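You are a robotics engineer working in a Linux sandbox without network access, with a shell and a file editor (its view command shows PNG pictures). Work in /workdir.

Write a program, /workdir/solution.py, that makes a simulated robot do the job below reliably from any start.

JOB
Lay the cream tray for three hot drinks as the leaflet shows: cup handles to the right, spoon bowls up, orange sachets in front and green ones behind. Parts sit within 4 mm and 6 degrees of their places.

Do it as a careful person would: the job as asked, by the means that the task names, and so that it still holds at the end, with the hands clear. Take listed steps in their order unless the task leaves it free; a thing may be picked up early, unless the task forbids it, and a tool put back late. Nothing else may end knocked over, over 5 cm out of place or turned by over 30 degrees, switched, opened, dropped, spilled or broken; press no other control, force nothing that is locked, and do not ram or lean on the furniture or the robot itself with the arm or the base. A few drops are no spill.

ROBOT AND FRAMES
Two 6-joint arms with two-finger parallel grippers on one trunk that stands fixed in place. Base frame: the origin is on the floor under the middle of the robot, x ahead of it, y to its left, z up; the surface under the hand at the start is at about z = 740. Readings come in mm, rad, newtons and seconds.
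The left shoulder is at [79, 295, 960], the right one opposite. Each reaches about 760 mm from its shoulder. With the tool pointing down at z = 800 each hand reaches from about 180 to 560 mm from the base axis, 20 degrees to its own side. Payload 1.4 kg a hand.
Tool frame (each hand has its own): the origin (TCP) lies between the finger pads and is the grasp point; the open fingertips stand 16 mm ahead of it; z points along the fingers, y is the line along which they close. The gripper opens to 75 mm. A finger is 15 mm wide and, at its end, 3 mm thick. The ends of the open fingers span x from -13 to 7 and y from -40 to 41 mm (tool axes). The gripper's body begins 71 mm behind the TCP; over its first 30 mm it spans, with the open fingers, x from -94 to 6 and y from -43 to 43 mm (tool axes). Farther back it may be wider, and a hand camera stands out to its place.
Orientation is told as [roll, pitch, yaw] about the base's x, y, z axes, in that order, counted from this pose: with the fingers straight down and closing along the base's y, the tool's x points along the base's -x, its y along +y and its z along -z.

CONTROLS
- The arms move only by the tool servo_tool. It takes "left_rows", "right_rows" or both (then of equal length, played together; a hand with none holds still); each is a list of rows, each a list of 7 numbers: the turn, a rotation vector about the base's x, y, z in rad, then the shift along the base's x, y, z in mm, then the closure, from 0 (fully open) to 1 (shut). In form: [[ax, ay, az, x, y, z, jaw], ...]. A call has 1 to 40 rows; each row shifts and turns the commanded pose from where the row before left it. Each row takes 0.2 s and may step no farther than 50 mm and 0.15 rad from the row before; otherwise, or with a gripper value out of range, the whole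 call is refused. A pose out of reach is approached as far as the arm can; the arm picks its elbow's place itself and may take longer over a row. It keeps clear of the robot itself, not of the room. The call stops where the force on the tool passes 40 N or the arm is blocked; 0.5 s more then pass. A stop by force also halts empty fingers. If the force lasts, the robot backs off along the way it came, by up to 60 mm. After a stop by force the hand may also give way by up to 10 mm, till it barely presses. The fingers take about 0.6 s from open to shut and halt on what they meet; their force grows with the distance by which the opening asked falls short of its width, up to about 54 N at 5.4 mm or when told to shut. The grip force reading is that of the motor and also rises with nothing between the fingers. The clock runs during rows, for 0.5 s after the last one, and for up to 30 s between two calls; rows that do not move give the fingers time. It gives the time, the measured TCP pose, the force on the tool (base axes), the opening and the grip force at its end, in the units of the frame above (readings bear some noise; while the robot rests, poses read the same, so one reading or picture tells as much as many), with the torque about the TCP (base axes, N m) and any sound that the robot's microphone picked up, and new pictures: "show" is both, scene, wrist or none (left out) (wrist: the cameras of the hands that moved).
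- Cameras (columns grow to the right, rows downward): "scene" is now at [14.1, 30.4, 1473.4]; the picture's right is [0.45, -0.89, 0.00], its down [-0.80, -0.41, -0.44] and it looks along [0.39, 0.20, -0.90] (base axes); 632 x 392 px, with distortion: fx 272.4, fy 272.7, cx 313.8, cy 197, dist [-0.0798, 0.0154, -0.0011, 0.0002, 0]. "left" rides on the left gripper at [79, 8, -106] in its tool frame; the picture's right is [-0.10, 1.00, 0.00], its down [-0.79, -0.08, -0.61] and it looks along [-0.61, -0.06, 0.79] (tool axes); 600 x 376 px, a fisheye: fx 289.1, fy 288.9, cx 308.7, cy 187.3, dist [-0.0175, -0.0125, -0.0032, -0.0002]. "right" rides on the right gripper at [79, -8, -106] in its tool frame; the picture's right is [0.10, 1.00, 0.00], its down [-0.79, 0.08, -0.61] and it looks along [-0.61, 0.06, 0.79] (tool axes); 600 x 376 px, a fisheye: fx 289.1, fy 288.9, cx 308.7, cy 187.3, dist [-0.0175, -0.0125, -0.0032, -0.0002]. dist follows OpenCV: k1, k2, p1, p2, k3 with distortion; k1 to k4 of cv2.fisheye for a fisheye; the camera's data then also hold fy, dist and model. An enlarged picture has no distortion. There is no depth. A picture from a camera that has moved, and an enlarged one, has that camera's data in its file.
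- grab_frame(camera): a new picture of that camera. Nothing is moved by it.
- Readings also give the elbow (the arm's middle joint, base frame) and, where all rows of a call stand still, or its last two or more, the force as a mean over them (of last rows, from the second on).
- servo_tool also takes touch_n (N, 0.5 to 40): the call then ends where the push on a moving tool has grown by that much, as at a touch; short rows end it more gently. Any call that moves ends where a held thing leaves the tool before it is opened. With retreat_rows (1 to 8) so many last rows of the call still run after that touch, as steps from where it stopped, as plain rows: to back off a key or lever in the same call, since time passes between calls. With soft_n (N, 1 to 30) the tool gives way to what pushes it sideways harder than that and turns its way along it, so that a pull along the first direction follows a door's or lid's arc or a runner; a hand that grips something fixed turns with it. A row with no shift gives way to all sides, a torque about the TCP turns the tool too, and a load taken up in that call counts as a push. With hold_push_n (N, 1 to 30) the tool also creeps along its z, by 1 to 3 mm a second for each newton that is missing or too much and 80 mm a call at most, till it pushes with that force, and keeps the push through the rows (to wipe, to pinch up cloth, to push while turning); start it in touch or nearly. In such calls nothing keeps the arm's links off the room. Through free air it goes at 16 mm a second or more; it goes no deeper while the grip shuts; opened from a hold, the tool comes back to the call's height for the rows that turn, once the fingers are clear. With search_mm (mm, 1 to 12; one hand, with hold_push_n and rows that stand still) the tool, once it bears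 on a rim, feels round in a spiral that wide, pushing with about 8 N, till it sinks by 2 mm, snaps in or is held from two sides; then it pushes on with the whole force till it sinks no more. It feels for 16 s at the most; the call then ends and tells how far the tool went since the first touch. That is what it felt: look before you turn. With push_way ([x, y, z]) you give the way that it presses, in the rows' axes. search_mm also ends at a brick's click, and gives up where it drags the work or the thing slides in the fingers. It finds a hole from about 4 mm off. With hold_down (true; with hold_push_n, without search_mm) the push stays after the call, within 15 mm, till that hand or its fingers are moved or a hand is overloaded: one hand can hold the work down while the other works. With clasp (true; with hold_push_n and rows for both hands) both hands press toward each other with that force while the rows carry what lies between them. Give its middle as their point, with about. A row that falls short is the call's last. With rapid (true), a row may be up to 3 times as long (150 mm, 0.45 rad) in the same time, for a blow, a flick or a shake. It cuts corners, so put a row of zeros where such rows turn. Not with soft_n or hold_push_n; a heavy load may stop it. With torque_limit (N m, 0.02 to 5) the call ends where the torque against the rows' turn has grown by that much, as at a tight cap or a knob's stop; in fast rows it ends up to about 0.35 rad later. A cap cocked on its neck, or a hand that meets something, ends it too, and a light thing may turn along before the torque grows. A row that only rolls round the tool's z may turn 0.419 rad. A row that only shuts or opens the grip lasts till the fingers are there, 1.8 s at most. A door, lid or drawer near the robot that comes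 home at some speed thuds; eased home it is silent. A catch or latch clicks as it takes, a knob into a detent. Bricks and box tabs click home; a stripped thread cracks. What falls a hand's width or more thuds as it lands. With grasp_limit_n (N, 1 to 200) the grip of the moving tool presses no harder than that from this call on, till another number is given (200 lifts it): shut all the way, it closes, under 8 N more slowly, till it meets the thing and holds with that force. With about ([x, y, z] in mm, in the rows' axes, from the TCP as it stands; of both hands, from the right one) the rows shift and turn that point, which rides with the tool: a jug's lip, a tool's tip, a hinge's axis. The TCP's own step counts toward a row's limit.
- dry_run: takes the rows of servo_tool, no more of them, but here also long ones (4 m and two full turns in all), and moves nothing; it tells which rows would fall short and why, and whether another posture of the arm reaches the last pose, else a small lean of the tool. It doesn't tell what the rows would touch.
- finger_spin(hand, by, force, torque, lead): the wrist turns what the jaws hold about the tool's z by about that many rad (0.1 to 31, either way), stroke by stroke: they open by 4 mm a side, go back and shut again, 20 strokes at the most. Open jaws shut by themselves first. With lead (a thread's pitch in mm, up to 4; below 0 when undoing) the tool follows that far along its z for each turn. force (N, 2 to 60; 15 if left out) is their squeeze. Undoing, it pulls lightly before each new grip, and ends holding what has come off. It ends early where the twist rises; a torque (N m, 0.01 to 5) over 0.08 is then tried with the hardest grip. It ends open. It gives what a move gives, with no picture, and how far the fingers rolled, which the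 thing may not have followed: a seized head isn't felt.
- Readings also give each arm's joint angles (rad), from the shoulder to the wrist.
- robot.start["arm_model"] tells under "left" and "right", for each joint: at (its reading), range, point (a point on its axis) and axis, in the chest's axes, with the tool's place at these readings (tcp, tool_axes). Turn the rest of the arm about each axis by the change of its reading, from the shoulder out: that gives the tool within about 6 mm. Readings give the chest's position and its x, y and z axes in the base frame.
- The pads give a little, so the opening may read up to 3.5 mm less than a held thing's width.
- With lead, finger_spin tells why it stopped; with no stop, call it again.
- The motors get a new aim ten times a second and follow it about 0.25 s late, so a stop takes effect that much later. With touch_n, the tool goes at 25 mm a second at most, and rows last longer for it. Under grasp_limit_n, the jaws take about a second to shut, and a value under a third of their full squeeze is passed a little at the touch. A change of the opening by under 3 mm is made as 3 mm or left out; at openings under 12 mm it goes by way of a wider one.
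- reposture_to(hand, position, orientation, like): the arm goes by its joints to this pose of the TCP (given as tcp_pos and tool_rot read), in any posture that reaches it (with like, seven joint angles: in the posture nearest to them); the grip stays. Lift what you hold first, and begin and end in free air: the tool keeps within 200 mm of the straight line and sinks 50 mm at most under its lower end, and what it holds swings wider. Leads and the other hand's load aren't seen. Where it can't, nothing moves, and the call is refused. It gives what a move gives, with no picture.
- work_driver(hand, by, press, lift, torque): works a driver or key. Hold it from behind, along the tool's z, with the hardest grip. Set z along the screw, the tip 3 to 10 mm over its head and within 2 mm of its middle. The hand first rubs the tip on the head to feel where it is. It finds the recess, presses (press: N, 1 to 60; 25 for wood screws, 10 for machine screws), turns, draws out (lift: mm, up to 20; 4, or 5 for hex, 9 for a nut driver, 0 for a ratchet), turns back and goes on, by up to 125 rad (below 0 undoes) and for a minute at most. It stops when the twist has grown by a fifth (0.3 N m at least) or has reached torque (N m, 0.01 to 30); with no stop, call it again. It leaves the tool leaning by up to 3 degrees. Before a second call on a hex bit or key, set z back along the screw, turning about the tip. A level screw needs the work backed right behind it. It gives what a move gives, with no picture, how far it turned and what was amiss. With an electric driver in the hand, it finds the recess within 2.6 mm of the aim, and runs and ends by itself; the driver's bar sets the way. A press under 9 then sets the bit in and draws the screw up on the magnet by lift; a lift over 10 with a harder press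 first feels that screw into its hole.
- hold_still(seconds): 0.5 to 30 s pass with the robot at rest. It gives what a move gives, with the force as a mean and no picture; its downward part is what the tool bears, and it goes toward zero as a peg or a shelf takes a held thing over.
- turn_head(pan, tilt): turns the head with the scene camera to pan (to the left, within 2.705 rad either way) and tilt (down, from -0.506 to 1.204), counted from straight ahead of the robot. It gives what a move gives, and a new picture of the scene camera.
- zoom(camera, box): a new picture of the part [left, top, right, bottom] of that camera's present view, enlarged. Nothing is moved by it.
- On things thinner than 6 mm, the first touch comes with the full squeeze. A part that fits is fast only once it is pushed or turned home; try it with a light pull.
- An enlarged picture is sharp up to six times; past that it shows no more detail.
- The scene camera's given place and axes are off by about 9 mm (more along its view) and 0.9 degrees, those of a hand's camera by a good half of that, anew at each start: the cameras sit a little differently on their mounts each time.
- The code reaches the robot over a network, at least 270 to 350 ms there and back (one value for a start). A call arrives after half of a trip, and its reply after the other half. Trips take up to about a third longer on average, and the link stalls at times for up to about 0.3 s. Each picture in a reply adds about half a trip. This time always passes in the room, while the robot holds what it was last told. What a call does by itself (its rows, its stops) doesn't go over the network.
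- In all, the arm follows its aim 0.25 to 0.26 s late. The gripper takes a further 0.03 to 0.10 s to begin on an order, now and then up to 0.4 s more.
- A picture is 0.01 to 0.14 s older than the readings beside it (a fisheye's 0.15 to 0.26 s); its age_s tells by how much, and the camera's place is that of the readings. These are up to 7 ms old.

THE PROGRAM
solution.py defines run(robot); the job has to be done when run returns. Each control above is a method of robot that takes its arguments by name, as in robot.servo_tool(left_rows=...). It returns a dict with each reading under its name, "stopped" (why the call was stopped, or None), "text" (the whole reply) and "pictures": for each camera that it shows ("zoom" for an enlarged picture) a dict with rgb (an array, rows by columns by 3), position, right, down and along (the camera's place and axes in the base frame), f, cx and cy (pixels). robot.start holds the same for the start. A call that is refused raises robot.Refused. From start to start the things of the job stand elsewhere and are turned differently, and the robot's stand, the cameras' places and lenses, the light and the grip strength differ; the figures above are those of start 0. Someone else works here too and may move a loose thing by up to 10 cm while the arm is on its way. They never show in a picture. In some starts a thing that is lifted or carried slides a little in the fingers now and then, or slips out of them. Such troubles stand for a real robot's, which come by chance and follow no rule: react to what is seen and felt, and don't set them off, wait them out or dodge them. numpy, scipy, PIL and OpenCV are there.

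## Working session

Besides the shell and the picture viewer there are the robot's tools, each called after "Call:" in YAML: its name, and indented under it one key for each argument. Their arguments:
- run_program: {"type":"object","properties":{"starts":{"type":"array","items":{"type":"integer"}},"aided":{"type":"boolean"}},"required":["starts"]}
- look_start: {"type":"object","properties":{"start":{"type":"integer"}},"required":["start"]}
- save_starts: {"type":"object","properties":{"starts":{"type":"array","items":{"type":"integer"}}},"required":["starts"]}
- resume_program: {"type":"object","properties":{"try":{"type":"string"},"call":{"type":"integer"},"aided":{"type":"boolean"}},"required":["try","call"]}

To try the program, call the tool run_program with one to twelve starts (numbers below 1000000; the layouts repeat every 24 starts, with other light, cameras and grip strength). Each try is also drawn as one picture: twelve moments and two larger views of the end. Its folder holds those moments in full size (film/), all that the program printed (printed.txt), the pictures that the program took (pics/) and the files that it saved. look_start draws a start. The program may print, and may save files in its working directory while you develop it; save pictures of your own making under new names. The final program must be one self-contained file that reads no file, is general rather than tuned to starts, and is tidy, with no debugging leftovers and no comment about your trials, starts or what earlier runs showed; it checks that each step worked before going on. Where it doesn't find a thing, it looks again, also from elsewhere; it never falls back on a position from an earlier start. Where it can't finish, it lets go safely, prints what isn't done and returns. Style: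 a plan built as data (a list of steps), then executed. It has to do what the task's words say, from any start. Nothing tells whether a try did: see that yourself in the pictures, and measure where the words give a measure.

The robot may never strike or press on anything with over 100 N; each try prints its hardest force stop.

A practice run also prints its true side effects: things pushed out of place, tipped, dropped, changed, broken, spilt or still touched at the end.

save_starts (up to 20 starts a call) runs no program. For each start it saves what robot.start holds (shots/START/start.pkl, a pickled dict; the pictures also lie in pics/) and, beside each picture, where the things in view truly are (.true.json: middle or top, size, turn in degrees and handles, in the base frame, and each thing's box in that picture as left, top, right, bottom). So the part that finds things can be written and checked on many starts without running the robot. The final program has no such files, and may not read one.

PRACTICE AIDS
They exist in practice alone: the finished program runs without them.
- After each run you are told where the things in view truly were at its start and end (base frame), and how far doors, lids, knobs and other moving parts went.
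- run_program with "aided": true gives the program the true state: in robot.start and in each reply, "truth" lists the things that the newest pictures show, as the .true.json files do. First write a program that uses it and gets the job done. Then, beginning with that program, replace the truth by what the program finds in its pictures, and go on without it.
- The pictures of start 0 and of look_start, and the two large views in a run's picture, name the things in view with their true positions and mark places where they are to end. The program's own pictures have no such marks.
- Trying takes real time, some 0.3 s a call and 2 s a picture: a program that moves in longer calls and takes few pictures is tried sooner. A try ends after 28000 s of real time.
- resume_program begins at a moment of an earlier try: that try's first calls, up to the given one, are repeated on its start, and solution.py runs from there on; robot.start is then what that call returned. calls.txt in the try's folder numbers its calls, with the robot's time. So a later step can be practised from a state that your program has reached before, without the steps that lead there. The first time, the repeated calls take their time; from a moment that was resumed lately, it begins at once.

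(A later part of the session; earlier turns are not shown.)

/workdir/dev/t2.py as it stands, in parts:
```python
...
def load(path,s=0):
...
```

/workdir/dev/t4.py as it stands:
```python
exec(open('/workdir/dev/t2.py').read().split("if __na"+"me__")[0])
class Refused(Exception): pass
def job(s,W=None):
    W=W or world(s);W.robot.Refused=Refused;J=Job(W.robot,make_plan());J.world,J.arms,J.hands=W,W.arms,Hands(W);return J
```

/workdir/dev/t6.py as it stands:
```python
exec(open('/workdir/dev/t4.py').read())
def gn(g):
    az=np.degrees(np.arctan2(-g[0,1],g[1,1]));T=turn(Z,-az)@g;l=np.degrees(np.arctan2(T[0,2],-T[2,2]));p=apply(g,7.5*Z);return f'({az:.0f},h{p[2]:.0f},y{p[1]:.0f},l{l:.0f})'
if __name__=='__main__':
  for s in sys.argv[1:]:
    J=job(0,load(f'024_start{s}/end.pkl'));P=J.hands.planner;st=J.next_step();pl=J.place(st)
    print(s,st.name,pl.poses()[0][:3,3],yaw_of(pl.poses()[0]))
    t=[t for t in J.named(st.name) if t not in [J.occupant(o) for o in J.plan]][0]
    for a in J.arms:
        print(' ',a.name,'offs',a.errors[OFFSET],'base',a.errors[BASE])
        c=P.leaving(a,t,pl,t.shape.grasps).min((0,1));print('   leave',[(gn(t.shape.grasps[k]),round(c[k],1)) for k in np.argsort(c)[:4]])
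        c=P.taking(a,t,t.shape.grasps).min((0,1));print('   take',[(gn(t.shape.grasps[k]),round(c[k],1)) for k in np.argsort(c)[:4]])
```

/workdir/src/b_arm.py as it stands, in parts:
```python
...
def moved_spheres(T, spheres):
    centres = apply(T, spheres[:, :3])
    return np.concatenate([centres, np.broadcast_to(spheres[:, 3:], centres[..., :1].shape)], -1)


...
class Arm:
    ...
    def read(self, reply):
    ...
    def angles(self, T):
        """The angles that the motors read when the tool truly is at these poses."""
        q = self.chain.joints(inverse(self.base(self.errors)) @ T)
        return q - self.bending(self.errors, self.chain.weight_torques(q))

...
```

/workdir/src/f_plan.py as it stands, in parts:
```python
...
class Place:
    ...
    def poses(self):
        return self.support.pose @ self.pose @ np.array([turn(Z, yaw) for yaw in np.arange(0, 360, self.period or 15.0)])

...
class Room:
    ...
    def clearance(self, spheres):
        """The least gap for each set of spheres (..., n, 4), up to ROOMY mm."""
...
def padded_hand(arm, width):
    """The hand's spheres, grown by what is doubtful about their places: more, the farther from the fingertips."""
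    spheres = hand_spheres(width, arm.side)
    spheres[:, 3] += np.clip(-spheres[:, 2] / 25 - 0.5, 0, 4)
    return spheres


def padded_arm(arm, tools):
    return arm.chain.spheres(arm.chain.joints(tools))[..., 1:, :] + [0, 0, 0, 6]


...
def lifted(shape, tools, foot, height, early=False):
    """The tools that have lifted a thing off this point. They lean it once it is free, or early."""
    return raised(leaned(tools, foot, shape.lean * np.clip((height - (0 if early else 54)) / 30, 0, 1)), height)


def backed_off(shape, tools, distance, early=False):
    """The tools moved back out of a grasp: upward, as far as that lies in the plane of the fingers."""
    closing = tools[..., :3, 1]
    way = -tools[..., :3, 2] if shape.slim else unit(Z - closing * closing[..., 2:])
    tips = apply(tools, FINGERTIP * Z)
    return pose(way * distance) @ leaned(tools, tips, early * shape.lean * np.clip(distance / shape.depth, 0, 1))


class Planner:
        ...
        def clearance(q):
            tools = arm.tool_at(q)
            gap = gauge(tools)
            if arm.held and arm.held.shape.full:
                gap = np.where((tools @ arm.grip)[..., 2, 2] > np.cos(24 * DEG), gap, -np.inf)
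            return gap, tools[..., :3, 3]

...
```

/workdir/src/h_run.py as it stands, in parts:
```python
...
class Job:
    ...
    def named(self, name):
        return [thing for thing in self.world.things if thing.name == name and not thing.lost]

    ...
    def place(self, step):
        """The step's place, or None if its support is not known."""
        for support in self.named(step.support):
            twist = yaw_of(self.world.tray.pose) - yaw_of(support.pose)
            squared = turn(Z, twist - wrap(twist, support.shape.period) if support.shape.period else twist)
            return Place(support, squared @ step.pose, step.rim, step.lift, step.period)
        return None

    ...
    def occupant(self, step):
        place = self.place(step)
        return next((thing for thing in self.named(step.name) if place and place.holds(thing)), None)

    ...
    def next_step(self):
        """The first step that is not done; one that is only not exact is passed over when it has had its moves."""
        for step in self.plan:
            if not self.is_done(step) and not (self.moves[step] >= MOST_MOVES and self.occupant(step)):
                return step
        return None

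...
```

```bash
cd /workdir; python3 - <<'E'
import pickle
s=pickle.load(open('shots/0/start.pkl','rb'))
for j in s['arm_model']['left']['joints'] if 'joints' in s['arm_model']['left'] else s['arm_model']['left']: print(j)
E
cat summ.py | head -30; python3 summ.py | cut -c1-170 | head -30; cd dev; python3 t6.py 25 28 37 43
```

```text
at
range
point
axis
slides
tcp
tool_axes
import json,pickle,glob,numpy as np
for s in range(24):
    st=pickle.load(open(f'shots/{s}/start.pkl','rb'))
    things={}
    for c in ['scene','left','right']:
        for t in json.load(open(f'shots/{s}/pics/000_{c}.true.json'))['things']:
            things[(t['name'],tuple(t['centre']))]=t
    tr=[t for t in things.values() if 'tray' in t['name']][0]
    o=f"{s} tray {tr['centre'][:2]} {tr['yaw']}: "
    for k,t in sorted(things.items()):
        if t is tr: continue
        n=t['name'].split(); n=n[0][0]+n[-1][:3]
        if 'sac' in n and n!='osac' : continue
        if 'spo' in n and 'lspo' in o: continue
        o+=f"{n}({t['centre'][0]:.0f},{t['centre'][1]:.0f}"+(f",{t['yaw']:.0f}" if 'sau' not in n else '')+(f",T{t['tilt']}" if t['tilt'] else '')+") "
    print(o)
0 tray [420.0, 270.0] -90.0: bcup(267,0,10) bsau(265,555) gcup(266,-118,-15) gsau(498,553) lspo(443,-162,-90) osac(525,-77,-90) rcup(366,5,60) rsau(387,739,T15) shol(594,
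1 tray [466.0, 186.0] -90.0: bcup(313,-84,10) bsau(277,480) gcup(313,-202,-15) gsau(531,476) lspo(490,-246,-90) osac(571,-161,-90) rcup(412,-79,60) rsau(413,623) shol(703
2 tray [420.0, 220.0] -90.0: bcup(267,-50,10) bsau(265,505) gcup(279,-177,-128) gsau(551,527) lspo(443,-212,-90) osac(525,-127,-90) rcup(366,-45,60) rsau(360,615) shol(49
3 tray [420.0, 220.0] -90.0: bcup(267,-50,10) bsau(246,532) gcup(267,-168,-15) gsau(485,510) lspo(444,-212,-90) osac(525,-127,-90) rcup(366,-45,60) rsau(351,688,T16) shol
4 tray [470.0, 170.0] -90.0: bcup(317,-100,10) bsau(300,469) gcup(341,-207,0) gsau(650,670) lspo(493,-262,-90) osac(575,-177,-90) rcup(416,-95,60) rsau(479,497) shol(712,
5 tray [416.0, 235.0] -91.0: bcup(260,-33,9) bsau(265,522) gcup(258,-151,-16) gsau(584,574,T10) lspo(435,-197,-91) osac(517,-113,-91) rcup(359,-29,59) rsau(367,676) shol(
6 tray [420.0, 170.0] -90.0: bcup(267,-100,10) bsau(265,455) gcup(267,-218,-15) gsau(485,460) lspo(444,-262,-90) osac(525,-177,-90) rcup(366,-95,60) rsau(245,668,T3) shol
7 tray [416.0, 301.0] -91.0: bcup(260,32,9) bsau(264,587) gcup(259,-86,-16) gsau(484,590) lspo(435,-131,-91) osac(518,-47,-91) rcup(359,37,59) rsau(379,788,T10) shol(550,
8 tray [412.0, 152.0] -90.0: bcup(260,-118,10) bsau(257,437) gcup(284,-245,50) gsau(453,488) lspo(437,-280,-90) osac(518,-195,-90) rcup(359,-113,60) rsau(366,695) shol(65
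9 tray [420.0, 220.0] -90.0: bcup(267,-50,10) bsau(265,505) gcup(267,-168,-15) gsau(485,510) lspo(444,-212,-90) osac(525,-127,-90) rcup(366,-45,60) rsau(367,684,T18) shol
10 tray [470.0, 170.0] -90.0: bcup(317,-100,10) bsau(315,455) gcup(317,-218,-15) gsau(535,460) lspo(494,-262,-90) osac(575,-177,-90) rcup(416,-95,60) rsau(428,639,T15) sh
11 tray [420.0, 170.0] -90.0: bcup(267,-100,10) bsau(265,455) gcup(253,-238,-28) gsau(676,500) lspo(443,-262,-90) osac(525,-177,-90) rcup(366,-95,60) rsau(360,565) shol(4
12 tray [470.0, 170.0] -90.0: bcup(317,-100,10) bsau(364,454) gcup(330,-225,-36) gsau(708,490) lspo(493,-262,-90) osac(575,-177,-90) rcup(416,-95,60) rsau(432,674) shol(6
13 tray [470.0, 120.0] -90.0: bcup(317,-150,10) bsau(315,405) gcup(317,-268,-15) gsau(715,419) lspo(494,-312,-90) osac(575,-227,-90) rcup(416,-145,60) rsau(410,515) shol(
14 tray [470.0, 141.0] -90.0: bcup(316,-129,10) bsau(315,426) gcup(316,-247,-15) gsau(535,431) lspo(493,-291,-90) osac(574,-206,-90) rcup(415,-124,60) rsau(414,591) shol(
15 tray [420.0, 270.0] -90.0: bcup(267,0,10) bsau(265,555) gcup(263,-137,-69) gsau(485,560) lspo(444,-162,-90) osac(525,-77,-90) rcup(366,5,60) rsau(388,711) shol(588,730
16 tray [418.0, 208.0] -90.0: bcup(266,-62,10) bsau(282,497) gcup(266,-180,-15) gsau(469,487) lspo(443,-224,-90) osac(524,-138,-90) rcup(365,-57,60) rsau(364,655) shol(58
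17 tray [420.0, 270.0] -90.0: bcup(267,0,10) bsau(265,555) gcup(266,-118,-15) gsau(569,580,T15) lspo(444,-162,-90) osac(525,-77,-90) rcup(366,5,60) rsau(365,715) shol(501
18 tray [420.0, 120.0] -90.0: bcup(267,-150,10) bsau(287,421) gcup(266,-268,-15) gsau(485,410) lspo(443,-312,-90) osac(525,-227,-90) rcup(366,-145,60) rsau(383,589,T15) s
19 tray [468.0, 241.0] -89.0: bcup(318,-31,11) bsau(311,524) gcup(319,-149,-14) gsau(502,512) lspo(496,-191,-89) osac(577,-105,-89) rcup(417,-25,61) rsau(480,780) shol(70
20 tray [420.0, 170.0] -90.0: bcup(267,-100,10) bsau(265,455) gcup(267,-218,-15) gsau(570,451,T14) lspo(444,-262,-90,T1) osac(525,-177,-90) rcup(366,-95,60) rsau(371,596)
21 tray [420.0, 270.0] -90.0: bcup(267,0,10) bsau(265,555) gcup(266,-118,-15) gsau(485,560) lspo(444,-162,-90) osac(525,-77,-90) rcup(366,5,60) rsau(360,665) shol(726,599
22 tray [470.0, 133.0] -90.0: bcup(316,-136,10) bsau(374,422) gcup(315,-255,-15) gsau(536,423) lspo(492,-299,-90) osac(574,-214,-90) rcup(415,-132,60) rsau(380,605,T14) s
23 tray [470.0, 220.0] -90.0: bcup(317,-50,10) bsau(315,505) gcup(287,-181,-94) gsau(578,554) lspo(493,-212,-90) osac(575,-127,-90) rcup(416,-45,60) rsau(410,615) shol(47
25 spoon [548.86 328.58 756.6 ] -0.33781149621162976
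  left offs [ 0.22  0.42 -0.8  -1.97  0.6   1.51] base [-18.56  -3.65   0.85  -0.07  -0.44  -0.09]
   leave [('(90,h106,y0,l-90)', np.float64(inf)), ('(90,h106,y-0,l-80)', np.float64(inf)), ('(90,h106,y0,l-70)', np.float64(inf)), ('(90,h106,y0,l-60)', np.float64(inf))]
   take [('(-90,h106,y0,l70)', np.float64(6.6)), ('(90,h106,y0,l-90)', np.float64(inf)), ('(90,h106,y0,l-70)', np.float64(inf)), ('(90,h106,y-0,l-80)', np.float64(inf))]
  right offs [-0.23  0.31 -0.38 -0.59 -0.5  -1.04] base [-13.55  -3.5    1.62  -0.24  -0.43  -0.11]
   leave [('(90,h106,y0,l-90)', np.float64(inf)), ('(90,h106,y-0,l-80)', np.float64(inf)), ('(90,h106,y0,l-70)', np.float64(inf)), ('(90,h106,y0,l-60)', np.float64(inf))]
   take [('(-90,h106,y0,l0)', np.float64(0.0)), ('(-90,h106,y-0,l-10)', np.float64(0.1)), ('(90,h106,y-0,l10)', np.float64(0.1)), ('(90,h106,y0,l0)', np.float64(0.1))]
28 spoon [572.45 315.95 756.8 ] -3.2595327299447674
  left offs [ 0.71  0.84  0.13 -1.06  2.84  0.05] base [ 8.16 -1.19  2.03 -0.03 -1.07 -0.4 ]
   leave [('(90,h106,y0,l-90)', np.float64(inf)), ('(90,h106,y-0,l-80)', np.float64(inf)), ('(90,h106,y0,l-70)', np.float64(inf)), ('(90,h106,y0,l-60)', np.float64(inf))]
   take [('(90,h106,y0,l-90)', np.float64(inf)), ('(90,h106,y-0,l-80)', np.float64(inf)), ('(90,h106,y0,l-70)', np.float64(inf)), ('(90,h106,y0,l-60)', np.float64(inf))]
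  right offs [-0.63 -0.08 -0.06 -1.36 -2.13 -0.66] base [ 1.44  0.64  0.86 -0.22 -0.4  -0.41]
   leave [('(90,h106,y0,l-90)', np.float64(inf)), ('(90,h106,y-0,l-80)', np.float64(inf)), ('(90,h106,y0,l-70)', np.float64(inf)), ('(90,h106,y0,l-60)', np.float64(inf))]
   take [('(-90,h106,y0,l0)', np.float64(0.1)), ('(-90,h106,y-0,l-10)', np.float64(0.1)), ('(90,h106,y-0,l10)', np.float64(0.1)), ('(90,h106,y0,l0)', np.float64(0.3))]
37 spoon [554.43 275.76 756.6 ] 0.21311466222985426
  left offs [ 0.23  0.69 -1.89 -2.32  1.28 -1.34] base [-24.34   6.38  -1.74  -0.23  -0.5   -0.11]
   leave [('(90,h106,y0,l-90)', np.float64(inf)), ('(90,h106,y-0,l-80)', np.float64(inf)), ('(90,h106,y0,l-70)', np.float64(inf)), ('(90,h106,y0,l-60)', np.float64(inf))]
   take [('(90,h106,y0,l-90)', np.float64(inf)), ('(90,h106,y-0,l-80)', np.float64(inf)), ('(90,h106,y0,l-70)', np.float64(inf)), ('(90,h106,y0,l-60)', np.float64(inf))]
  right offs [ 0.28 -0.17  0.23  1.08  1.65 -1.99] base [-1.08 10.48 -0.68 -0.04 -0.74  0.18]
   leave [('(90,h106,y0,l-90)', np.float64(inf)), ('(90,h106,y-0,l-80)', np.float64(inf)), ('(90,h106,y0,l-70)', np.float64(inf)), ('(90,h106,y0,l-60)', np.float64(inf))]
   take [('(90,h106,y0,l0)', np.float64(0.0)), ('(-90,h106,y0,l0)', np.float64(0.0)), ('(-90,h106,y-0,l-10)', np.float64(0.1)), ('(90,h106,y-0,l10)', np.float64(0.1))]
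43 green sachet [563.9  301.99 753.6 ] 0.1511663404082316
  left offs [-0.09  0.51 -1.2  -2.   -0.79 -1.11] base [-15.39   6.13  -0.19  -0.03  -0.63   0.07]
   leave [('(90,h62,y-11,l0)', np.float64(5.4)), ('(90,h62,y1,l5)', np.float64(5.4)), ('(90,h63,y-10,l5)', np.float64(5.5)), ('(-90,h62,y-1,l10)', np.float64(5.5))]
   take [('(-90,h68,y12,l60)', np.float64(13.9)), ('(-90,h66,y5,l60)', np.float64(20.0)), ('(-90,h69,y11,l65)', np.float64(26.0)), ('(-90,h67,y4,l65)', np.float64(45.7))]
  right offs [ 0.75 -0.13 -0.14 -0.88  1.68 -3.7 ] base [-1.17  5.57  1.46 -0.18 -0.09  0.49]
   leave [('(90,h65,y-6,l-60)', np.float64(inf)), ('(90,h66,y-17,l-60)', np.float64(inf)), ('(90,h66,y5,l-60)', np.float64(inf)), ('(90,h68,y-24,l-60)', np.float64(inf))]
   take [('(90,h65,y-15,l25)', np.float64(2.6)), ('(90,h66,y-14,l30)', np.float64(2.8)), ('(90,h66,y-14,l35)', np.float64(3.5)), ('(90,h63,y-8,l25)', np.float64(3.8))]
```

```bash
cd /workdir; python3 - <<'E'
import pickle
s=pickle.load(open('shots/0/start.pkl','rb'))
print(s['arm_model']['left']['range'])
E
cd dev; cat > t12.py <<'E'
exec(open('/workdir/dev/t6.py').read().split("if __na"+"me__")[0])
for s in sys.argv[1:]:
    J=job(0,load(f'024_start{s}/end.pkl'));P=J.hands.planner;st=J.next_step();pl=J.place(st);a=J.arms[0]
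    t=[t for t in J.named(st.name) if t not in [J.occupant(o) for o in J.plan]][0];sh=t.shape
    print(s,st.name,pl.poses()[0][:3,3])
    room=P.room([t]);T=pl.poses()[0];out=[]
    for g in sh.grasps:
      for early in (0,1):
        tool=(T@g)[None];foot=T[:3,3]
        holding=np.array([lifted(sh,tool,foot,share*pl.lift,early) for share in (0,.3,.6,1)])
        free=np.array([backed_off(sh,tool,sh.depth*share+hover,early) for share,hover in ((0,0),(.5,0),(1,0),(1,HOVER))])
        q=a.angles(np.vstack([holding,free]))[:,0]
        gap=np.r_[room.clearance(moved_spheres(holding,padded_hand(a,sh.width)))[:,0],room.clearance(moved_spheres(free,padded_hand(a,sh.gap)))[:,0],room.clearance(padded_arm(a,holding[::3]))[:,0]]
        sl=np.minimum(q-LIMITS[:,0],LIMITS[:,1]-q)
        out.append((min(sl.min(),gap.min()/50),gn(g),early,q[:,2],q[:,3],q[:,5].round(1)[0],gap.min()))
    for o in sorted(out,key=lambda o:-o[0])[:7]: print('  ',round(o[0],2),o[1],o[2],'elb',o[3],'w',o[4],o[5],round(o[6],1))
E
python3 t12.py 25 28 37
```

```text
[[-2.58309, 3.01942], [-1.53589, 2.05949], [0.0, 0.0], [0.03491, 3.05433], [-1.53589, 1.53589], [0.03491, 3.10669], [-2.05949, 2.05949]]
25 spoon [548.86 328.58 756.6 ]
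   -0.02 (-90,h106,y-0,l-10) 1 elb [0.58 0.97 0.95 0.77 0.58 0.78 0.93 0.81] w [1.48 1.25 1.29 1.44 1.48 1.35 1.24 1.35] -1.5 20.0
   -0.04 (-90,h106,y0,l0) 1 elb [0.57 0.96 0.94 0.76 0.57 0.78 0.93 0.82] w [1.5  1.26 1.3  1.46 1.5  1.36 1.25 1.35] -1.6 20.0
   -0.04 (-90,h106,y0,l-20) 1 elb [0.56 0.94 0.93 0.77 0.56 0.75 0.89 0.77] w [1.5  1.27 1.3  1.45 1.5  1.37 1.27 1.38] -1.5 20.0
   -0.04 (90,h106,y0,l20) 1 elb [0.55 0.96 0.94 0.74 0.55 0.77 0.93 0.82] w [1.5  1.26 1.3  1.46 1.5  1.36 1.25 1.35] 1.5 20.0
   -0.06 (90,h106,y0,l30) 1 elb [0.55 0.95 0.93 0.74 0.55 0.76 0.91 0.79] w [1.52 1.28 1.32 1.48 1.52 1.38 1.28 1.39] 1.6 20.0
   -0.06 (90,h106,y-0,l10) 1 elb [0.5  0.94 0.91 0.71 0.5  0.75 0.91 0.8 ] w [1.52 1.27 1.31 1.47 1.52 1.37 1.25 1.36] 1.4 20.0
   -0.09 (-90,h106,y0,l10) 1 elb [0.5  0.94 0.91 0.71 0.5  0.75 0.9  0.78] w [1.55 1.29 1.33 1.5  1.55 1.39 1.28 1.39] -1.6 20.0
28 spoon [572.45 315.95 756.8 ]
   -0.12 (90,h106,y0,l0) 1 elb [0.48 0.92 0.89 0.7  0.48 0.72 0.88 0.76] w [1.52 1.26 1.3  1.46 1.52 1.36 1.25 1.35] 1.4 -6.0
   -0.12 (-90,h106,y-0,l-10) 1 elb [0.68 1.01 0.99 0.84 0.68 0.85 0.97 0.88] w [1.41 1.2  1.24 1.38 1.41 1.29 1.19 1.29] -1.5 -6.0
   -0.12 (90,h106,y0,l40) 1 elb [0.63 0.98 0.96 0.8  0.63 0.8  0.93 0.81] w [1.47 1.26 1.3  1.45 1.47 1.36 1.27 1.39] 1.7 -6.0
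   -0.12 (-90,h106,y0,l-20) 1 elb [0.68 1.   0.99 0.84 0.68 0.83 0.95 0.85] w [1.41 1.21 1.25 1.38 1.41 1.3  1.2  1.31] -1.5 -6.0
   -0.12 (-90,h106,y0,l-40) 1 elb [0.54 0.89 0.9  0.77 0.54 0.68 0.78 0.63] w [1.51 1.3  1.33 1.45 1.51 1.41 1.33 1.47] -1.3 -6.0
   -0.12 (90,h106,y-0,l10) 1 elb [0.59 0.97 0.95 0.76 0.59 0.79 0.94 0.84] w [1.45 1.22 1.26 1.42 1.45 1.32 1.21 1.31] 1.5 -6.0
   -0.12 (-90,h106,y0,l-30) 1 elb [0.64 0.96 0.96 0.82 0.64 0.78 0.89 0.77] w [1.44 1.24 1.27 1.4  1.44 1.33 1.25 1.36] -1.4 -6.0
37 spoon [554.43 275.76 756.6 ]
   -0.23 (90,h106,y-0,l10) 1 elb [0.27 0.81 0.78 0.48 0.27 0.53 0.77 0.59] w [1.68 1.37 1.41 1.63 1.68 1.52 1.36 1.5 ] 1.6 20.0
   -0.23 (-90,h106,y0,l30) 1 elb [0.27 0.82 0.8  0.52 0.27 0.55 0.77 0.6 ] w [1.68 1.36 1.4  1.6  1.68 1.51 1.36 1.5 ] -1.6 20.0
   -0.23 (90,h106,y-0,l-20) 1 elb [0.27 0.81 0.8  0.56 0.27 0.52 0.74 0.56] w [1.66 1.35 1.39 1.57 1.66 1.5  1.36 1.5 ] 1.5 20.0
   -0.23 (90,h106,y0,l0) 1 elb [0.27 0.84 0.82 0.55 0.27 0.59 0.8  0.65] w [1.67 1.34 1.38 1.57 1.67 1.47 1.33 1.45] 1.6 20.0
   -0.23 (-90,h106,y-0,l20) 1 elb [0.27 0.83 0.81 0.53 0.27 0.57 0.79 0.64] w [1.66 1.34 1.38 1.58 1.66 1.48 1.33 1.46] -1.5 20.0
   -0.23 (90,h106,y0,l-10) 1 elb [0.27 0.84 0.82 0.58 0.27 0.58 0.79 0.64] w [1.66 1.33 1.37 1.55 1.66 1.47 1.33 1.45] 1.5 20.0
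   -0.23 (90,h106,y0,l-30) 1 elb [0.27 0.75 0.74 0.49 0.27 0.27 0.63 0.27] w [1.68 1.4  1.43 1.62 1.68 1.65 1.43 1.67] 1.4 20.0
```

```bash
cd /workdir; grep -h "placed spoon\|measure spoon" runs/02[34]_start*/log.txt | cut -c1-150 | head -60; grep -h "placed .*sachet" runs/024_start{50,56,65,53}/log.txt | cut -c1-150 | head -30
```

```text
placed spoon 0.6/1.1 mine 91.2 148.2 68.2 120.3 1.0 TRUE 88.0 147.0 69.0 120.0 3.0
placed spoon 3.1/3.9 mine 89.3 147.7 68.7 -0.5 3.7 TRUE 90.0 148.0 69.0 1.0 5.0
placed spoon 2.4/1.6 mine 94.5 149.6 69.0 -0.4 0.5 TRUE 94.0 149.0 69.0 1.0 0.0
placed spoon 1.3/2.0 mine 62.7 133.2 68.5 -120.1 2.0 TRUE 61.0 133.0 69.0 241.0 2.0
placed spoon 0.7/1.6 mine 65.1 166.9 68.5 90.9 1.0 TRUE 64.0 167.0 69.0 90.0 0.0
placed spoon 0.9/1.2 mine 65.3 166.8 69.0 118.1 1.2 TRUE 66.0 167.0 69.0 119.0 2.0
placed spoon 0.6/1.3 mine 64.6 132.9 68.9 -119.3 0.2 TRUE 64.0 132.0 69.0 240.0 0.0
measure spoon 1.00/21 [0.5 0.8 0.0 -0.2 0.2 0.8] mine 95.6 149.4 69.0 -3.4 0.6 TRUE 96.0 149.0 69.0 1.0 0.0
measure spoon 0.94/31 [-0.2 0.1 -0.0 0.1 0.0 0.4] mine 64.3 133.2 69.0 -119.0 0.3 TRUE 64.0 132.0 69.0 240.0 0.0
measure spoon 1.00/27 [-0.5 -0.1 -0.0 -0.0 -0.2 0.1] mine 64.1 165.8 69.0 120.0 0.9 TRUE 64.0 166.0 69.0 120.0 0.0
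placed spoon 1.0/2.9 mine 89.9 148.8 67.7 -151.8 2.6 TRUE 89.0 149.0 69.0 210.0 2.0
placed spoon 3.7/2.2 mine 95.8 146.3 68.8 -1.5 1.7 TRUE 95.0 146.0 69.0 -1.0 2.0
placed spoon 0.6/0.8 mine 90.9 145.7 68.6 -4.4 0.7 TRUE 91.0 146.0 69.0 -3.0 0.0
placed spoon 1.1/1.0 mine 59.8 131.8 68.3 -123.6 0.7 TRUE 59.0 131.0 69.0 237.0 0.0
placed spoon 1.6/2.4 mine 60.7 164.5 68.7 24.9 2.0 TRUE 60.0 164.0 69.0 25.0 2.0
placed spoon 0.7/0.5 mine 62.7 166.0 68.9 115.3 0.4 TRUE 62.0 166.0 69.0 116.0 0.0
measure spoon 0.95/21 [-0.0 -0.5 -0.0 0.1 -0.0 -1.0] mine 91.2 146.7 69.0 -5.4 0.8 TRUE 90.0 147.0 69.0 -3.0 0.0
measure spoon 0.96/28 [-0.4 0.1 -0.0 -0.0 -0.1 0.3] mine 59.4 131.6 69.4 -120.7 0.5 TRUE 59.0 131.0 69.0 237.0 0.0
measure spoon 0.91/23 [0.0 -0.0 -0.0 0.0 0.0 -1.1] mine 62.3 165.6 69.1 117.7 0.5 TRUE 62.0 166.0 69.0 116.0 0.0
placed spoon 0.6/0.5 mine 91.3 148.2 68.3 120.5 0.4 TRUE 91.0 149.0 69.0 121.0 2.0
placed spoon 0.7/1.6 mine 92.1 149.1 68.8 1.3 0.8 TRUE 93.0 150.0 69.0 1.0 0.0
placed spoon 1.4/1.5 mine 65.6 133.1 68.4 -115.8 0.9 TRUE 65.0 132.0 69.0 244.0 1.0
placed spoon 1.0/1.0 mine 64.3 165.2 68.2 62.7 0.9 TRUE 64.0 165.0 69.0 63.0 1.0
placed spoon 0.7/1.9 mine 63.0 165.3 68.7 121.1 1.9 TRUE 63.0 166.0 69.0 121.0 1.0
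placed spoon 0.1/1.6 mine 92.8 149.7 68.7 0.1 0.3 TRUE 92.0 150.0 69.0 1.0 0.0
measure spoon 0.95/20 [-0.2 -0.1 -0.0 -0.0 -0.2 -1.7] mine 92.7 150.0 68.5 -1.4 0.4 TRUE 92.0 150.0 69.0 1.0 0.0
measure spoon 0.93/29 [-0.2 -0.0 -0.0 0.0 -0.0 -0.1] mine 65.6 132.2 68.6 -115.4 0.3 TRUE 65.0 131.0 69.0 244.0 0.0
measure spoon 0.96/25 [-0.5 -0.4 -0.0 0.1 -0.2 -0.0] mine 64.0 166.0 68.7 122.0 0.8 TRUE 63.0 166.0 69.0 121.0 0.0
placed spoon 1.6/0.8 mine 92.7 151.1 68.4 62.7 0.2 TRUE 91.4 151.6 69.0 61.0 0.0
placed spoon 0.8/0.8 mine 92.2 150.0 68.8 2.2 0.6 TRUE 91.4 150.6 69.0 2.0 0.0
placed spoon 1.3/2.7 mine 66.4 133.6 68.4 -118.1 1.3 TRUE 65.7 133.2 69.0 243.0 2.0
placed spoon 1.5/1.8 mine 93.9 149.7 68.5 4.2 1.7 TRUE 93.4 149.7 69.0 6.0 1.0
placed spoon 3.9/4.0 mine 92.5 144.9 68.5 179.7 4.0 TRUE 94.4 149.7 69.0 179.0 4.0
placed spoon 3.9/2.6 mine 90.9 145.7 67.7 1.6 7.5 TRUE 85.3 155.5 65.0 -25.0 24.0
placed spoon 2.2/1.4 mine 91.3 147.8 68.1 60.8 1.4 TRUE 91.0 148.0 69.0 60.0 2.0
placed spoon 0.6/0.9 mine 92.5 150.0 68.7 0.4 0.9 TRUE 92.0 150.0 69.0 0.0 0.0
placed spoon 2.2/2.7 mine 65.7 134.8 68.3 -116.9 2.3 TRUE 65.0 134.0 69.0 242.0 3.0
placed spoon 0.9/0.8 mine 64.3 166.2 68.3 62.8 0.2 TRUE 62.0 166.0 69.0 62.0 0.0
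placed spoon 2.4/1.6 mine 65.8 163.8 68.8 119.3 1.5 TRUE 64.0 164.0 69.0 119.0 2.0
measure spoon 0.95/20 [0.1 -0.7 -0.0 0.2 -0.0 -1.1] mine 93.9 149.5 68.9 -0.1 0.8 TRUE 92.0 150.0 69.0 1.0 0.0
measure spoon 0.97/29 [-0.3 -0.1 -0.0 0.1 -0.1 -0.4] mine 65.6 134.6 69.0 -115.8 2.1 TRUE 64.0 134.0 69.0 243.0 2.0
measure spoon 0.87/23 [0.2 -0.4 -0.0 0.1 0.0 -1.0] mine 65.8 163.9 68.9 120.9 1.5 TRUE 64.0 164.0 69.0 119.0 2.0
placed spoon 0.8/1.2 mine 91.2 148.1 68.6 119.2 1.1 TRUE 90.0 149.0 69.0 120.0 0.0
placed spoon 1.8/2.1 mine 94.5 148.1 68.8 -6.8 0.8 TRUE 94.0 148.0 69.0 -6.0 0.0
placed spoon 1.9/3.8 mine 90.0 148.6 68.8 -0.1 3.7 TRUE 90.0 148.0 69.0 0.0 4.0
placed spoon 0.6/0.9 mine 61.2 133.4 68.8 -124.0 0.8 TRUE 60.0 132.0 69.0 237.0 0.0
placed spoon 1.5/2.1 mine 62.7 165.7 68.5 86.7 1.9 TRUE 62.0 166.0 69.0 86.0 2.0
placed spoon 0.7/0.6 mine 65.9 164.9 69.1 113.6 0.5 TRUE 66.0 165.0 69.0 114.0 0.0
placed spoon 2.2/2.5 mine 93.6 148.2 68.5 91.7 2.1 TRUE 93.0 149.0 69.0 91.0 2.0
placed spoon 2.4/4.2 mine 88.9 146.8 68.7 -2.6 3.5 TRUE 89.0 148.0 69.0 -1.0 4.0
placed spoon 1.5/1.5 mine 62.7 132.9 68.6 31.2 1.5 TRUE 62.0 133.0 69.0 30.0 2.0
placed spoon 0.7/0.8 mine 63.0 131.1 68.7 -0.2 0.7 TRUE 63.0 131.0 69.0 0.0 0.0
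placed spoon 2.1/2.3 mine 64.6 133.7 69.0 -119.0 2.2 TRUE 64.0 133.0 69.0 240.0 3.0
placed spoon 1.1/2.0 mine 93.0 149.5 69.0 0.6 1.9 TRUE 93.0 150.0 69.0 1.0 2.0
placed spoon 1.1/1.2 mine 62.0 164.4 68.6 92.8 0.6 TRUE 61.0 165.0 69.0 92.0 0.0
placed spoon 0.7/0.9 mine 62.9 163.9 69.2 122.2 0.5 TRUE 62.0 165.0 69.0 122.0 0.0
measure spoon 1.00/20 [0.0 -0.6 -0.0 0.1 -0.0 -0.5] mine 92.2 150.1 68.8 -1.2 1.6 TRUE 92.0 150.0 69.0 2.0 2.0
measure spoon 0.90/31 [-0.2 -0.2 -0.0 0.1 -0.1 -0.1] mine 64.2 130.9 68.9 -115.8 0.5 TRUE 63.0 130.0 69.0 242.0 0.0
measure spoon 0.96/27 [-0.3 -0.4 -0.0 0.1 -0.1 -0.0] mine 62.8 163.6 68.8 121.8 0.5 TRUE 62.0 164.0 69.0 122.0 0.0
measure spoon 1.00/20 [0.0 -0.5 -0.0 0.1 -0.0 -0.4] mine 92.1 149.8 68.8 -1.3 1.6 TRUE 92.0 150.0 69.0 2.0 1.0
placed green sachet 0.9/0.8 mine 99.1 -14.9 45.6 -0.7 0.4 TRUE 99.0 -15.0 46.0 0.0 0.0
placed purple sachet 0.9/1.0 mine 72.1 -14.8 45.6 0.1 1.0 TRUE 71.0 -15.0 46.0 0.0 0.0
placed orange sachet 0.7/0.6 mine 45.5 -14.7 45.6 0.5 0.2 TRUE 104.0 -348.0 45.0 -1.0 0.0
placed green sachet 0.5/0.9 mine 51.3 -276.8 44.6 -1.1 0.8 TRUE 51.0 -277.0 45.0 -1.0 0.0
placed green sachet 1.1/0.5 mine 98.7 55.1 45.6 -0.1 0.5 TRUE 98.0 55.0 46.0 0.0 0.0
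placed purple sachet 0.8/0.7 mine 71.8 55.4 45.6 0.3 0.7 TRUE 71.0 55.0 46.0 0.0 0.0
placed orange sachet 0.5/1.3 mine 52.7 -276.6 44.5 -1.6 1.3 TRUE 52.0 -277.0 45.0 -2.0 0.0
placed orange sachet 0.5/1.0 mine 45.0 55.7 45.6 0.4 0.9 TRUE 45.0 56.0 46.0 0.0 0.0
placed green sachet 0.6/0.3 mine 99.8 -14.4 45.6 -0.3 0.2 TRUE 99.0 -14.0 46.0 0.0 0.0
placed purple sachet 0.3/1.6 mine 72.3 -13.7 45.6 0.7 1.4 TRUE 72.0 -14.0 46.0 0.0 0.0
placed orange sachet 0.4/1.0 mine 45.2 -14.4 45.6 -0.1 1.0 TRUE 107.0 -347.0 45.0 0.0 0.0
placed green sachet 0.9/1.4 mine 54.0 -277.3 44.8 -0.8 1.3 TRUE 54.0 -277.0 45.0 0.0 0.0
placed green sachet 0.6/1.6 mine 98.9 55.6 45.6 -0.6 1.5 TRUE 99.0 56.0 46.0 0.0 0.0
placed purple sachet 0.1/1.4 mine 72.2 56.0 45.6 0.1 1.4 TRUE 72.0 56.0 46.0 0.0 0.0
placed orange sachet 1.1/1.5 mine 54.6 -277.9 44.7 -0.6 1.5 TRUE 54.0 -278.0 45.0 0.0 0.0
placed orange sachet 0.6/1.5 mine 45.2 55.4 45.6 -0.3 1.5 TRUE 45.0 56.0 46.0 0.0 0.0
placed green sachet 0.2/0.7 mine 99.3 -13.8 45.6 -0.1 0.7 TRUE 99.0 -14.0 46.0 0.0 0.0
placed purple sachet 0.7/1.1 mine 72.1 -13.4 45.6 -0.1 1.1 TRUE 71.0 -13.0 46.0 0.0 0.0
placed orange sachet 0.4/1.2 mine 45.0 -13.7 45.6 0.6 1.1 TRUE 106.0 -347.0 45.0 0.0 0.0
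placed green sachet 0.8/1.6 mine 53.0 -277.2 44.6 -0.4 1.6 TRUE 52.0 -277.0 45.0 1.0 0.0
placed green sachet 0.6/0.7 mine 98.8 55.7 45.6 -0.0 0.7 TRUE 98.0 56.0 46.0 0.0 0.0
placed purple sachet 0.6/0.8 mine 72.9 56.2 45.6 0.0 0.8 TRUE 72.0 56.0 46.0 0.0 0.0
placed orange sachet 4.2/3.8 mine 56.4 -277.5 44.6 0.3 3.8 TRUE 55.0 -277.0 45.0 0.0 5.0
placed orange sachet 0.7/1.1 mine 45.6 55.4 45.6 0.6 0.9 TRUE 45.0 55.0 46.0 0.0 0.0
placed green sachet 0.4/0.8 mine 99.7 -13.8 45.6 -0.2 0.8 TRUE 99.2 -13.3 46.0 0.0 0.0
placed purple sachet 0.6/0.8 mine 72.9 -13.7 45.6 0.0 0.8 TRUE 72.3 -13.7 46.0 0.0 0.0
placed orange sachet 0.4/1.3 mine 45.4 -14.4 45.6 -0.2 1.2 TRUE 109.1 -346.1 45.0 0.0 0.0
placed green sachet 0.9/0.7 mine 100.0 56.6 45.6 0.3 0.7 TRUE 100.0 56.8 46.0 0.0 0.0
placed purple sachet 0.1/2.1 mine 72.3 56.1 45.6 0.5 2.0 TRUE 72.0 57.3 46.0 1.0 0.0
placed orange sachet 0.6/1.7 mine 54.7 -277.2 44.5 -0.6 1.6 TRUE 55.8 -276.1 45.0 0.0 0.0
```

```bash
cd /workdir; awk '/===== spoon/{f=1} /===== white jar/{f=0} f' runs/024_start60/log.txt | grep -v "^L\|doubts" | cut -c1-200 | head -90
```

```text
===== spoon 1 call 715 clock 1324.3 cpu 81
route spoon 19.9 left False False
  approach [-0.3 -1.4  3.3 -0.1 -0.1 -0.3]
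  at [ 0.7  0.2  0.1  1.1  2.3 -0.2] [ 0.9 -0.5  0.7]
  width 4.4
  put cost 4.14 [4.1 inf]
  lower 82.0 [ 2.6  2.4  1.6 -0.9 -1.2  1.1] [-0.8  0.4 -0.1] mine 72.4 148.9 40.6 0.1 0.0 TRUE 73.0 149.0 40.0 112.0 0.0
  lower 59.8 [-1.1  0.6  0.2  0.1  0.7 -0.3] [-2.0  0.8  0.0] mine 72.4 148.9 40.6 0.1 0.0 TRUE 73.0 149.0 40.0 112.0 0.0
  at rim [ 0.3  0.0 -0.1 -0.0  0.5 -0.3]
  lower 0 [ 0.9  1.5 -0.5  0.6 -0.1 -0.9] [1.1 1.2 0.4] mine 72.4 148.9 40.6 0.1 0.0 TRUE 71.0 149.0 40.0 114.0 0.0
  released 46.0
placed spoon 0.8/1.2 mine 91.2 148.1 68.6 119.2 1.1 TRUE 90.0 149.0 69.0 120.0 0.0
===== spoon 2 call 776 clock 1441.5 cpu 91
route spoon 4.3 left True False
  approach [ 1.6 -0.4  4.6  0.1 -0.7 -1.5]
  at [-0.1  0.1  1.4  0.1 -0.2 -1.8] [0.7 0.2 1.2]
  width 4.4
  put cost 5.52 [inf 5.5]
  lower 82.0 [-0.6  2.3 -3.3  1.5  0.3 -1.4] [-3.6 -0.3 -1.3] mine 72.9 149.9 40.8 -5.9 0.0 TRUE 73.0 150.0 40.0 114.0 0.0
  lower 59.8 [-1.4 -0.7 -1.3 -0.2 -0.2  0.0] [ 2.6 -0.4  1.3] mine 73.1 149.9 40.9 -6.0 0.0 TRUE 73.0 150.0 40.0 114.0 0.0
  at rim [ 0.3 -0.2  0.5 -0.2 -0.3  0.1]
  lower 0 [ -2.8   0.6 -32.0  -0.4   6.8   1.1] [-3.6  0.0 -0.8] mine 73.6 149.7 41.0 -5.0 0.0 TRUE 74.0 149.0 40.0 116.0 0.0
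  lower 59.8 [ 2.5 -0.1  3.1 -0.2 -1.0  0.8] [3.0 0.4 0.5] mine 73.7 149.6 41.0 -4.2 0.0 TRUE 74.0 149.0 40.0 116.0 0.0
  at rim [-0.3 -0.6  0.1 -0.2 -0.5  0.7]
  lower 0 [-1.1  0.8  0.4  0.6  0.5  0.7] [ 1.7 -0.3  5.1] mine 73.9 149.8 40.9 -4.3 0.0 TRUE 74.0 149.0 40.0 115.0 0.0
  released 0
placed spoon 1.8/2.1 mine 94.5 148.1 68.8 -6.8 0.8 TRUE 94.0 148.0 69.0 -6.0 0.0
===== holder 2 call 860 clock 1591.1 cpu 97
route holder 0.0 left True False
  approach [ 0.5 -0.4 -0.3  0.1  0.2  0.6]
  at [-0.0  0.7  0.7  0.1  0.3  0.8] [ 0.6 -1.2  0.5]
  width 3.6
  put cost 4.14 [4.1 inf]
  lower 35.0 [-2.1 -0.1 -2.8 -0.6  0.2  0.7] [-2.6  0.8 -0.3]
  lower 13.2 [-0.5  0.4  0.1 -0.3  0.1  0.5] [0.2 1.0 0.0]
  at rim [-0.2 -0.5 -0.6 -0.3  0.3  0.4]
  lower 0 [-0.3 -0.9 -0.7 -1.2 -0.2 -0.3] [-0.2 -0.5  2.8]
  released 37.0
placed holder 0.8/0.8 mine 73.0 148.8 40.6 -0.8 0.0 TRUE 73.0 148.0 40.0 119.0 0.0
===== spoon 3 call 904 clock 1673.5 cpu 104
route spoon 5.3 left True False
  approach [0.3 0.5 0.9 0.0 0.1 0.1]
  at [ 0.3  0.4  0.8 -1.1  0.7  2.3] [ 0.9 -0.6  0.1]
  width 4.4
  put cost 2.41 [inf 2.4]
  lower 82.0 [ 4.2  0.3  3.7 -0.7 -0.7 -0.6] [ 3.6 -0.6  0.4] mine 73.5 149.1 40.9 -1.0 0.0 TRUE 73.0 149.0 40.0 121.0 0.0
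  lower 59.8 [-0.6  0.4  0.1  0.1  0.2  0.7] [ 3.0 -0.6  0.9] mine 73.6 149.1 40.9 -0.5 0.0 TRUE 73.0 149.0 40.0 121.0 0.0
  at rim [0.4 0.3 0.6 0.1 0.2 0.7]
  lower 0 [ -2.6  -0.5 -20.4   0.1   4.9   1.1] [-2.5  0.1 -0.5] mine 73.6 149.1 40.9 -0.3 0.0 TRUE 73.0 148.0 40.0 120.0 0.0
  lower 59.8 [-0.2  1.3  0.9  1.0  0.1 -1.4] [2.8 0.2 0.7] mine 73.6 148.8 40.9 -1.4 0.0 TRUE 73.0 148.0 40.0 119.0 0.0
  at rim [ 0.0  0.2 -0.2  0.9  0.0 -1.4]
  lower 0 [-2.1  0.5 -1.2  0.4  1.4 -1.2] [-3.7  1.0  0.6] mine 73.2 148.8 41.0 -1.1 0.0 TRUE 72.0 149.0 40.0 119.0 0.0
  released 42.0
placed spoon 1.9/3.8 mine 90.0 148.6 68.8 -0.1 3.7 TRUE 90.0 148.0 69.0 0.0 4.0
===== spoon 1 call 985 clock 1817.9 cpu 111
route spoon 15.0 right True True
  approach [ 2.3  3.8  7.1 -0.2  0.1  0.0]
  at [-0.1  0.3  1.3 -0.4  0.7 -0.3] [0.9 0.9 0.4]
  width 2.9
  meeting 9.06
  approach [-3.9 -0.5  1.9  0.4  0.7  0.4]
  at [ 0.0 -0.6  0.4  0.8  0.5  1.4] [-2.4  1.6  0.1]
  width 4.4
  released 46.0
  put cost 5.86 [5.9 inf]
  lower 82.0 [ 5.1  2.3  2.6 -0.4 -1.0  0.5] [-1.7  0.6  0.8] mine 72.8 148.9 40.9 -1.2 0.0 TRUE 72.0 149.0 40.0 119.0 0.0
  lower 59.8 [-2.0  3.5  0.9  1.3  1.6 -0.7] [-0.2 -0.1  0.4] mine 72.8 149.0 40.9 -1.3 0.0 TRUE 72.0 149.0 40.0 119.0 0.0
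  at rim [ 0.0 -0.2 -0.1  0.1 -0.4 -0.1]
  lower 0 [-1.8  1.9 -0.9  0.1 -0.1  0.6] [-2.7 -0.4  3.5] mine 72.8 149.0 40.9 -1.3 0.0 TRUE 72.0 148.0 40.0 115.0 1.0
  lower 59.8 [ 1.6 -3.2 -0.9 -1.6 -0.5 -2.1] [-1.7 -0.3  1.1] mine 72.4 149.3 40.9 -3.2 0.0 TRUE 70.0 149.0 40.0 113.0 0.0
  at rim [-0.1 -0.4  0.4 -0.3 -0.0 -0.0]
  lower 0 [-0.4 -0.3 -1.9 -0.1 -0.3  0.4] [ 0.1 -0.5  1.3] mine 72.4 149.3 40.9 -3.2 0.0 TRUE 71.0 148.0 40.0 115.0 0.0
  released 46.0
placed spoon 0.6/0.9 mine 61.2 133.4 68.8 -124.0 0.8 TRUE 60.0 132.0 69.0 237.0 0.0
===== spoon 1 call 1103 clock 2036.0 cpu 122
route spoon 23.3 right False True
  approach [ 1.1  2.7  3.3  0.1 -0.2 -1.5]
  at [ 0.1 -0.7 -0.1  0.3 -0.5 -1.4] [1.8 0.0 0.2]
  width 2.9
  meeting 6.88
  approach [-1.6  2.0 -5.4  0.6  2.0  1.1]
  at [ 0.5 -0.2 -0.4  0.1  1.4  1.5] [-1.4  0.4 -0.6]
  width 4.8
  released 46.0
  put cost 4.11 [4.1 inf]
  lower 82.0 [ 6.3  0.5  4.0 -0.7 -2.1  0.6] [-0.8  0.4  0.5] mine 72.3 148.9 40.9 -4.0 0.0 TRUE 71.0 148.0 40.0 115.0 0.0
  lower 59.8 [-2.4  0.3 -2.5  0.2  1.6 -0.2] [-1.8 -0.1  0.0] mine 72.2 148.8 40.9 -3.9 0.0 TRUE 71.0 148.0 40.0 115.0 0.0
  at rim [ 0.1  0.6  0.0  0.3  1.8 -0.2]
  lower 0 [-0.3  1.4 -1.1  1.0  0.9 -0.6] [0.8 0.0 1.6] mine 72.2 148.8 40.9 -3.9 0.0 TRUE 72.0 149.0 40.0 115.0 0.0
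  released 46.0
```

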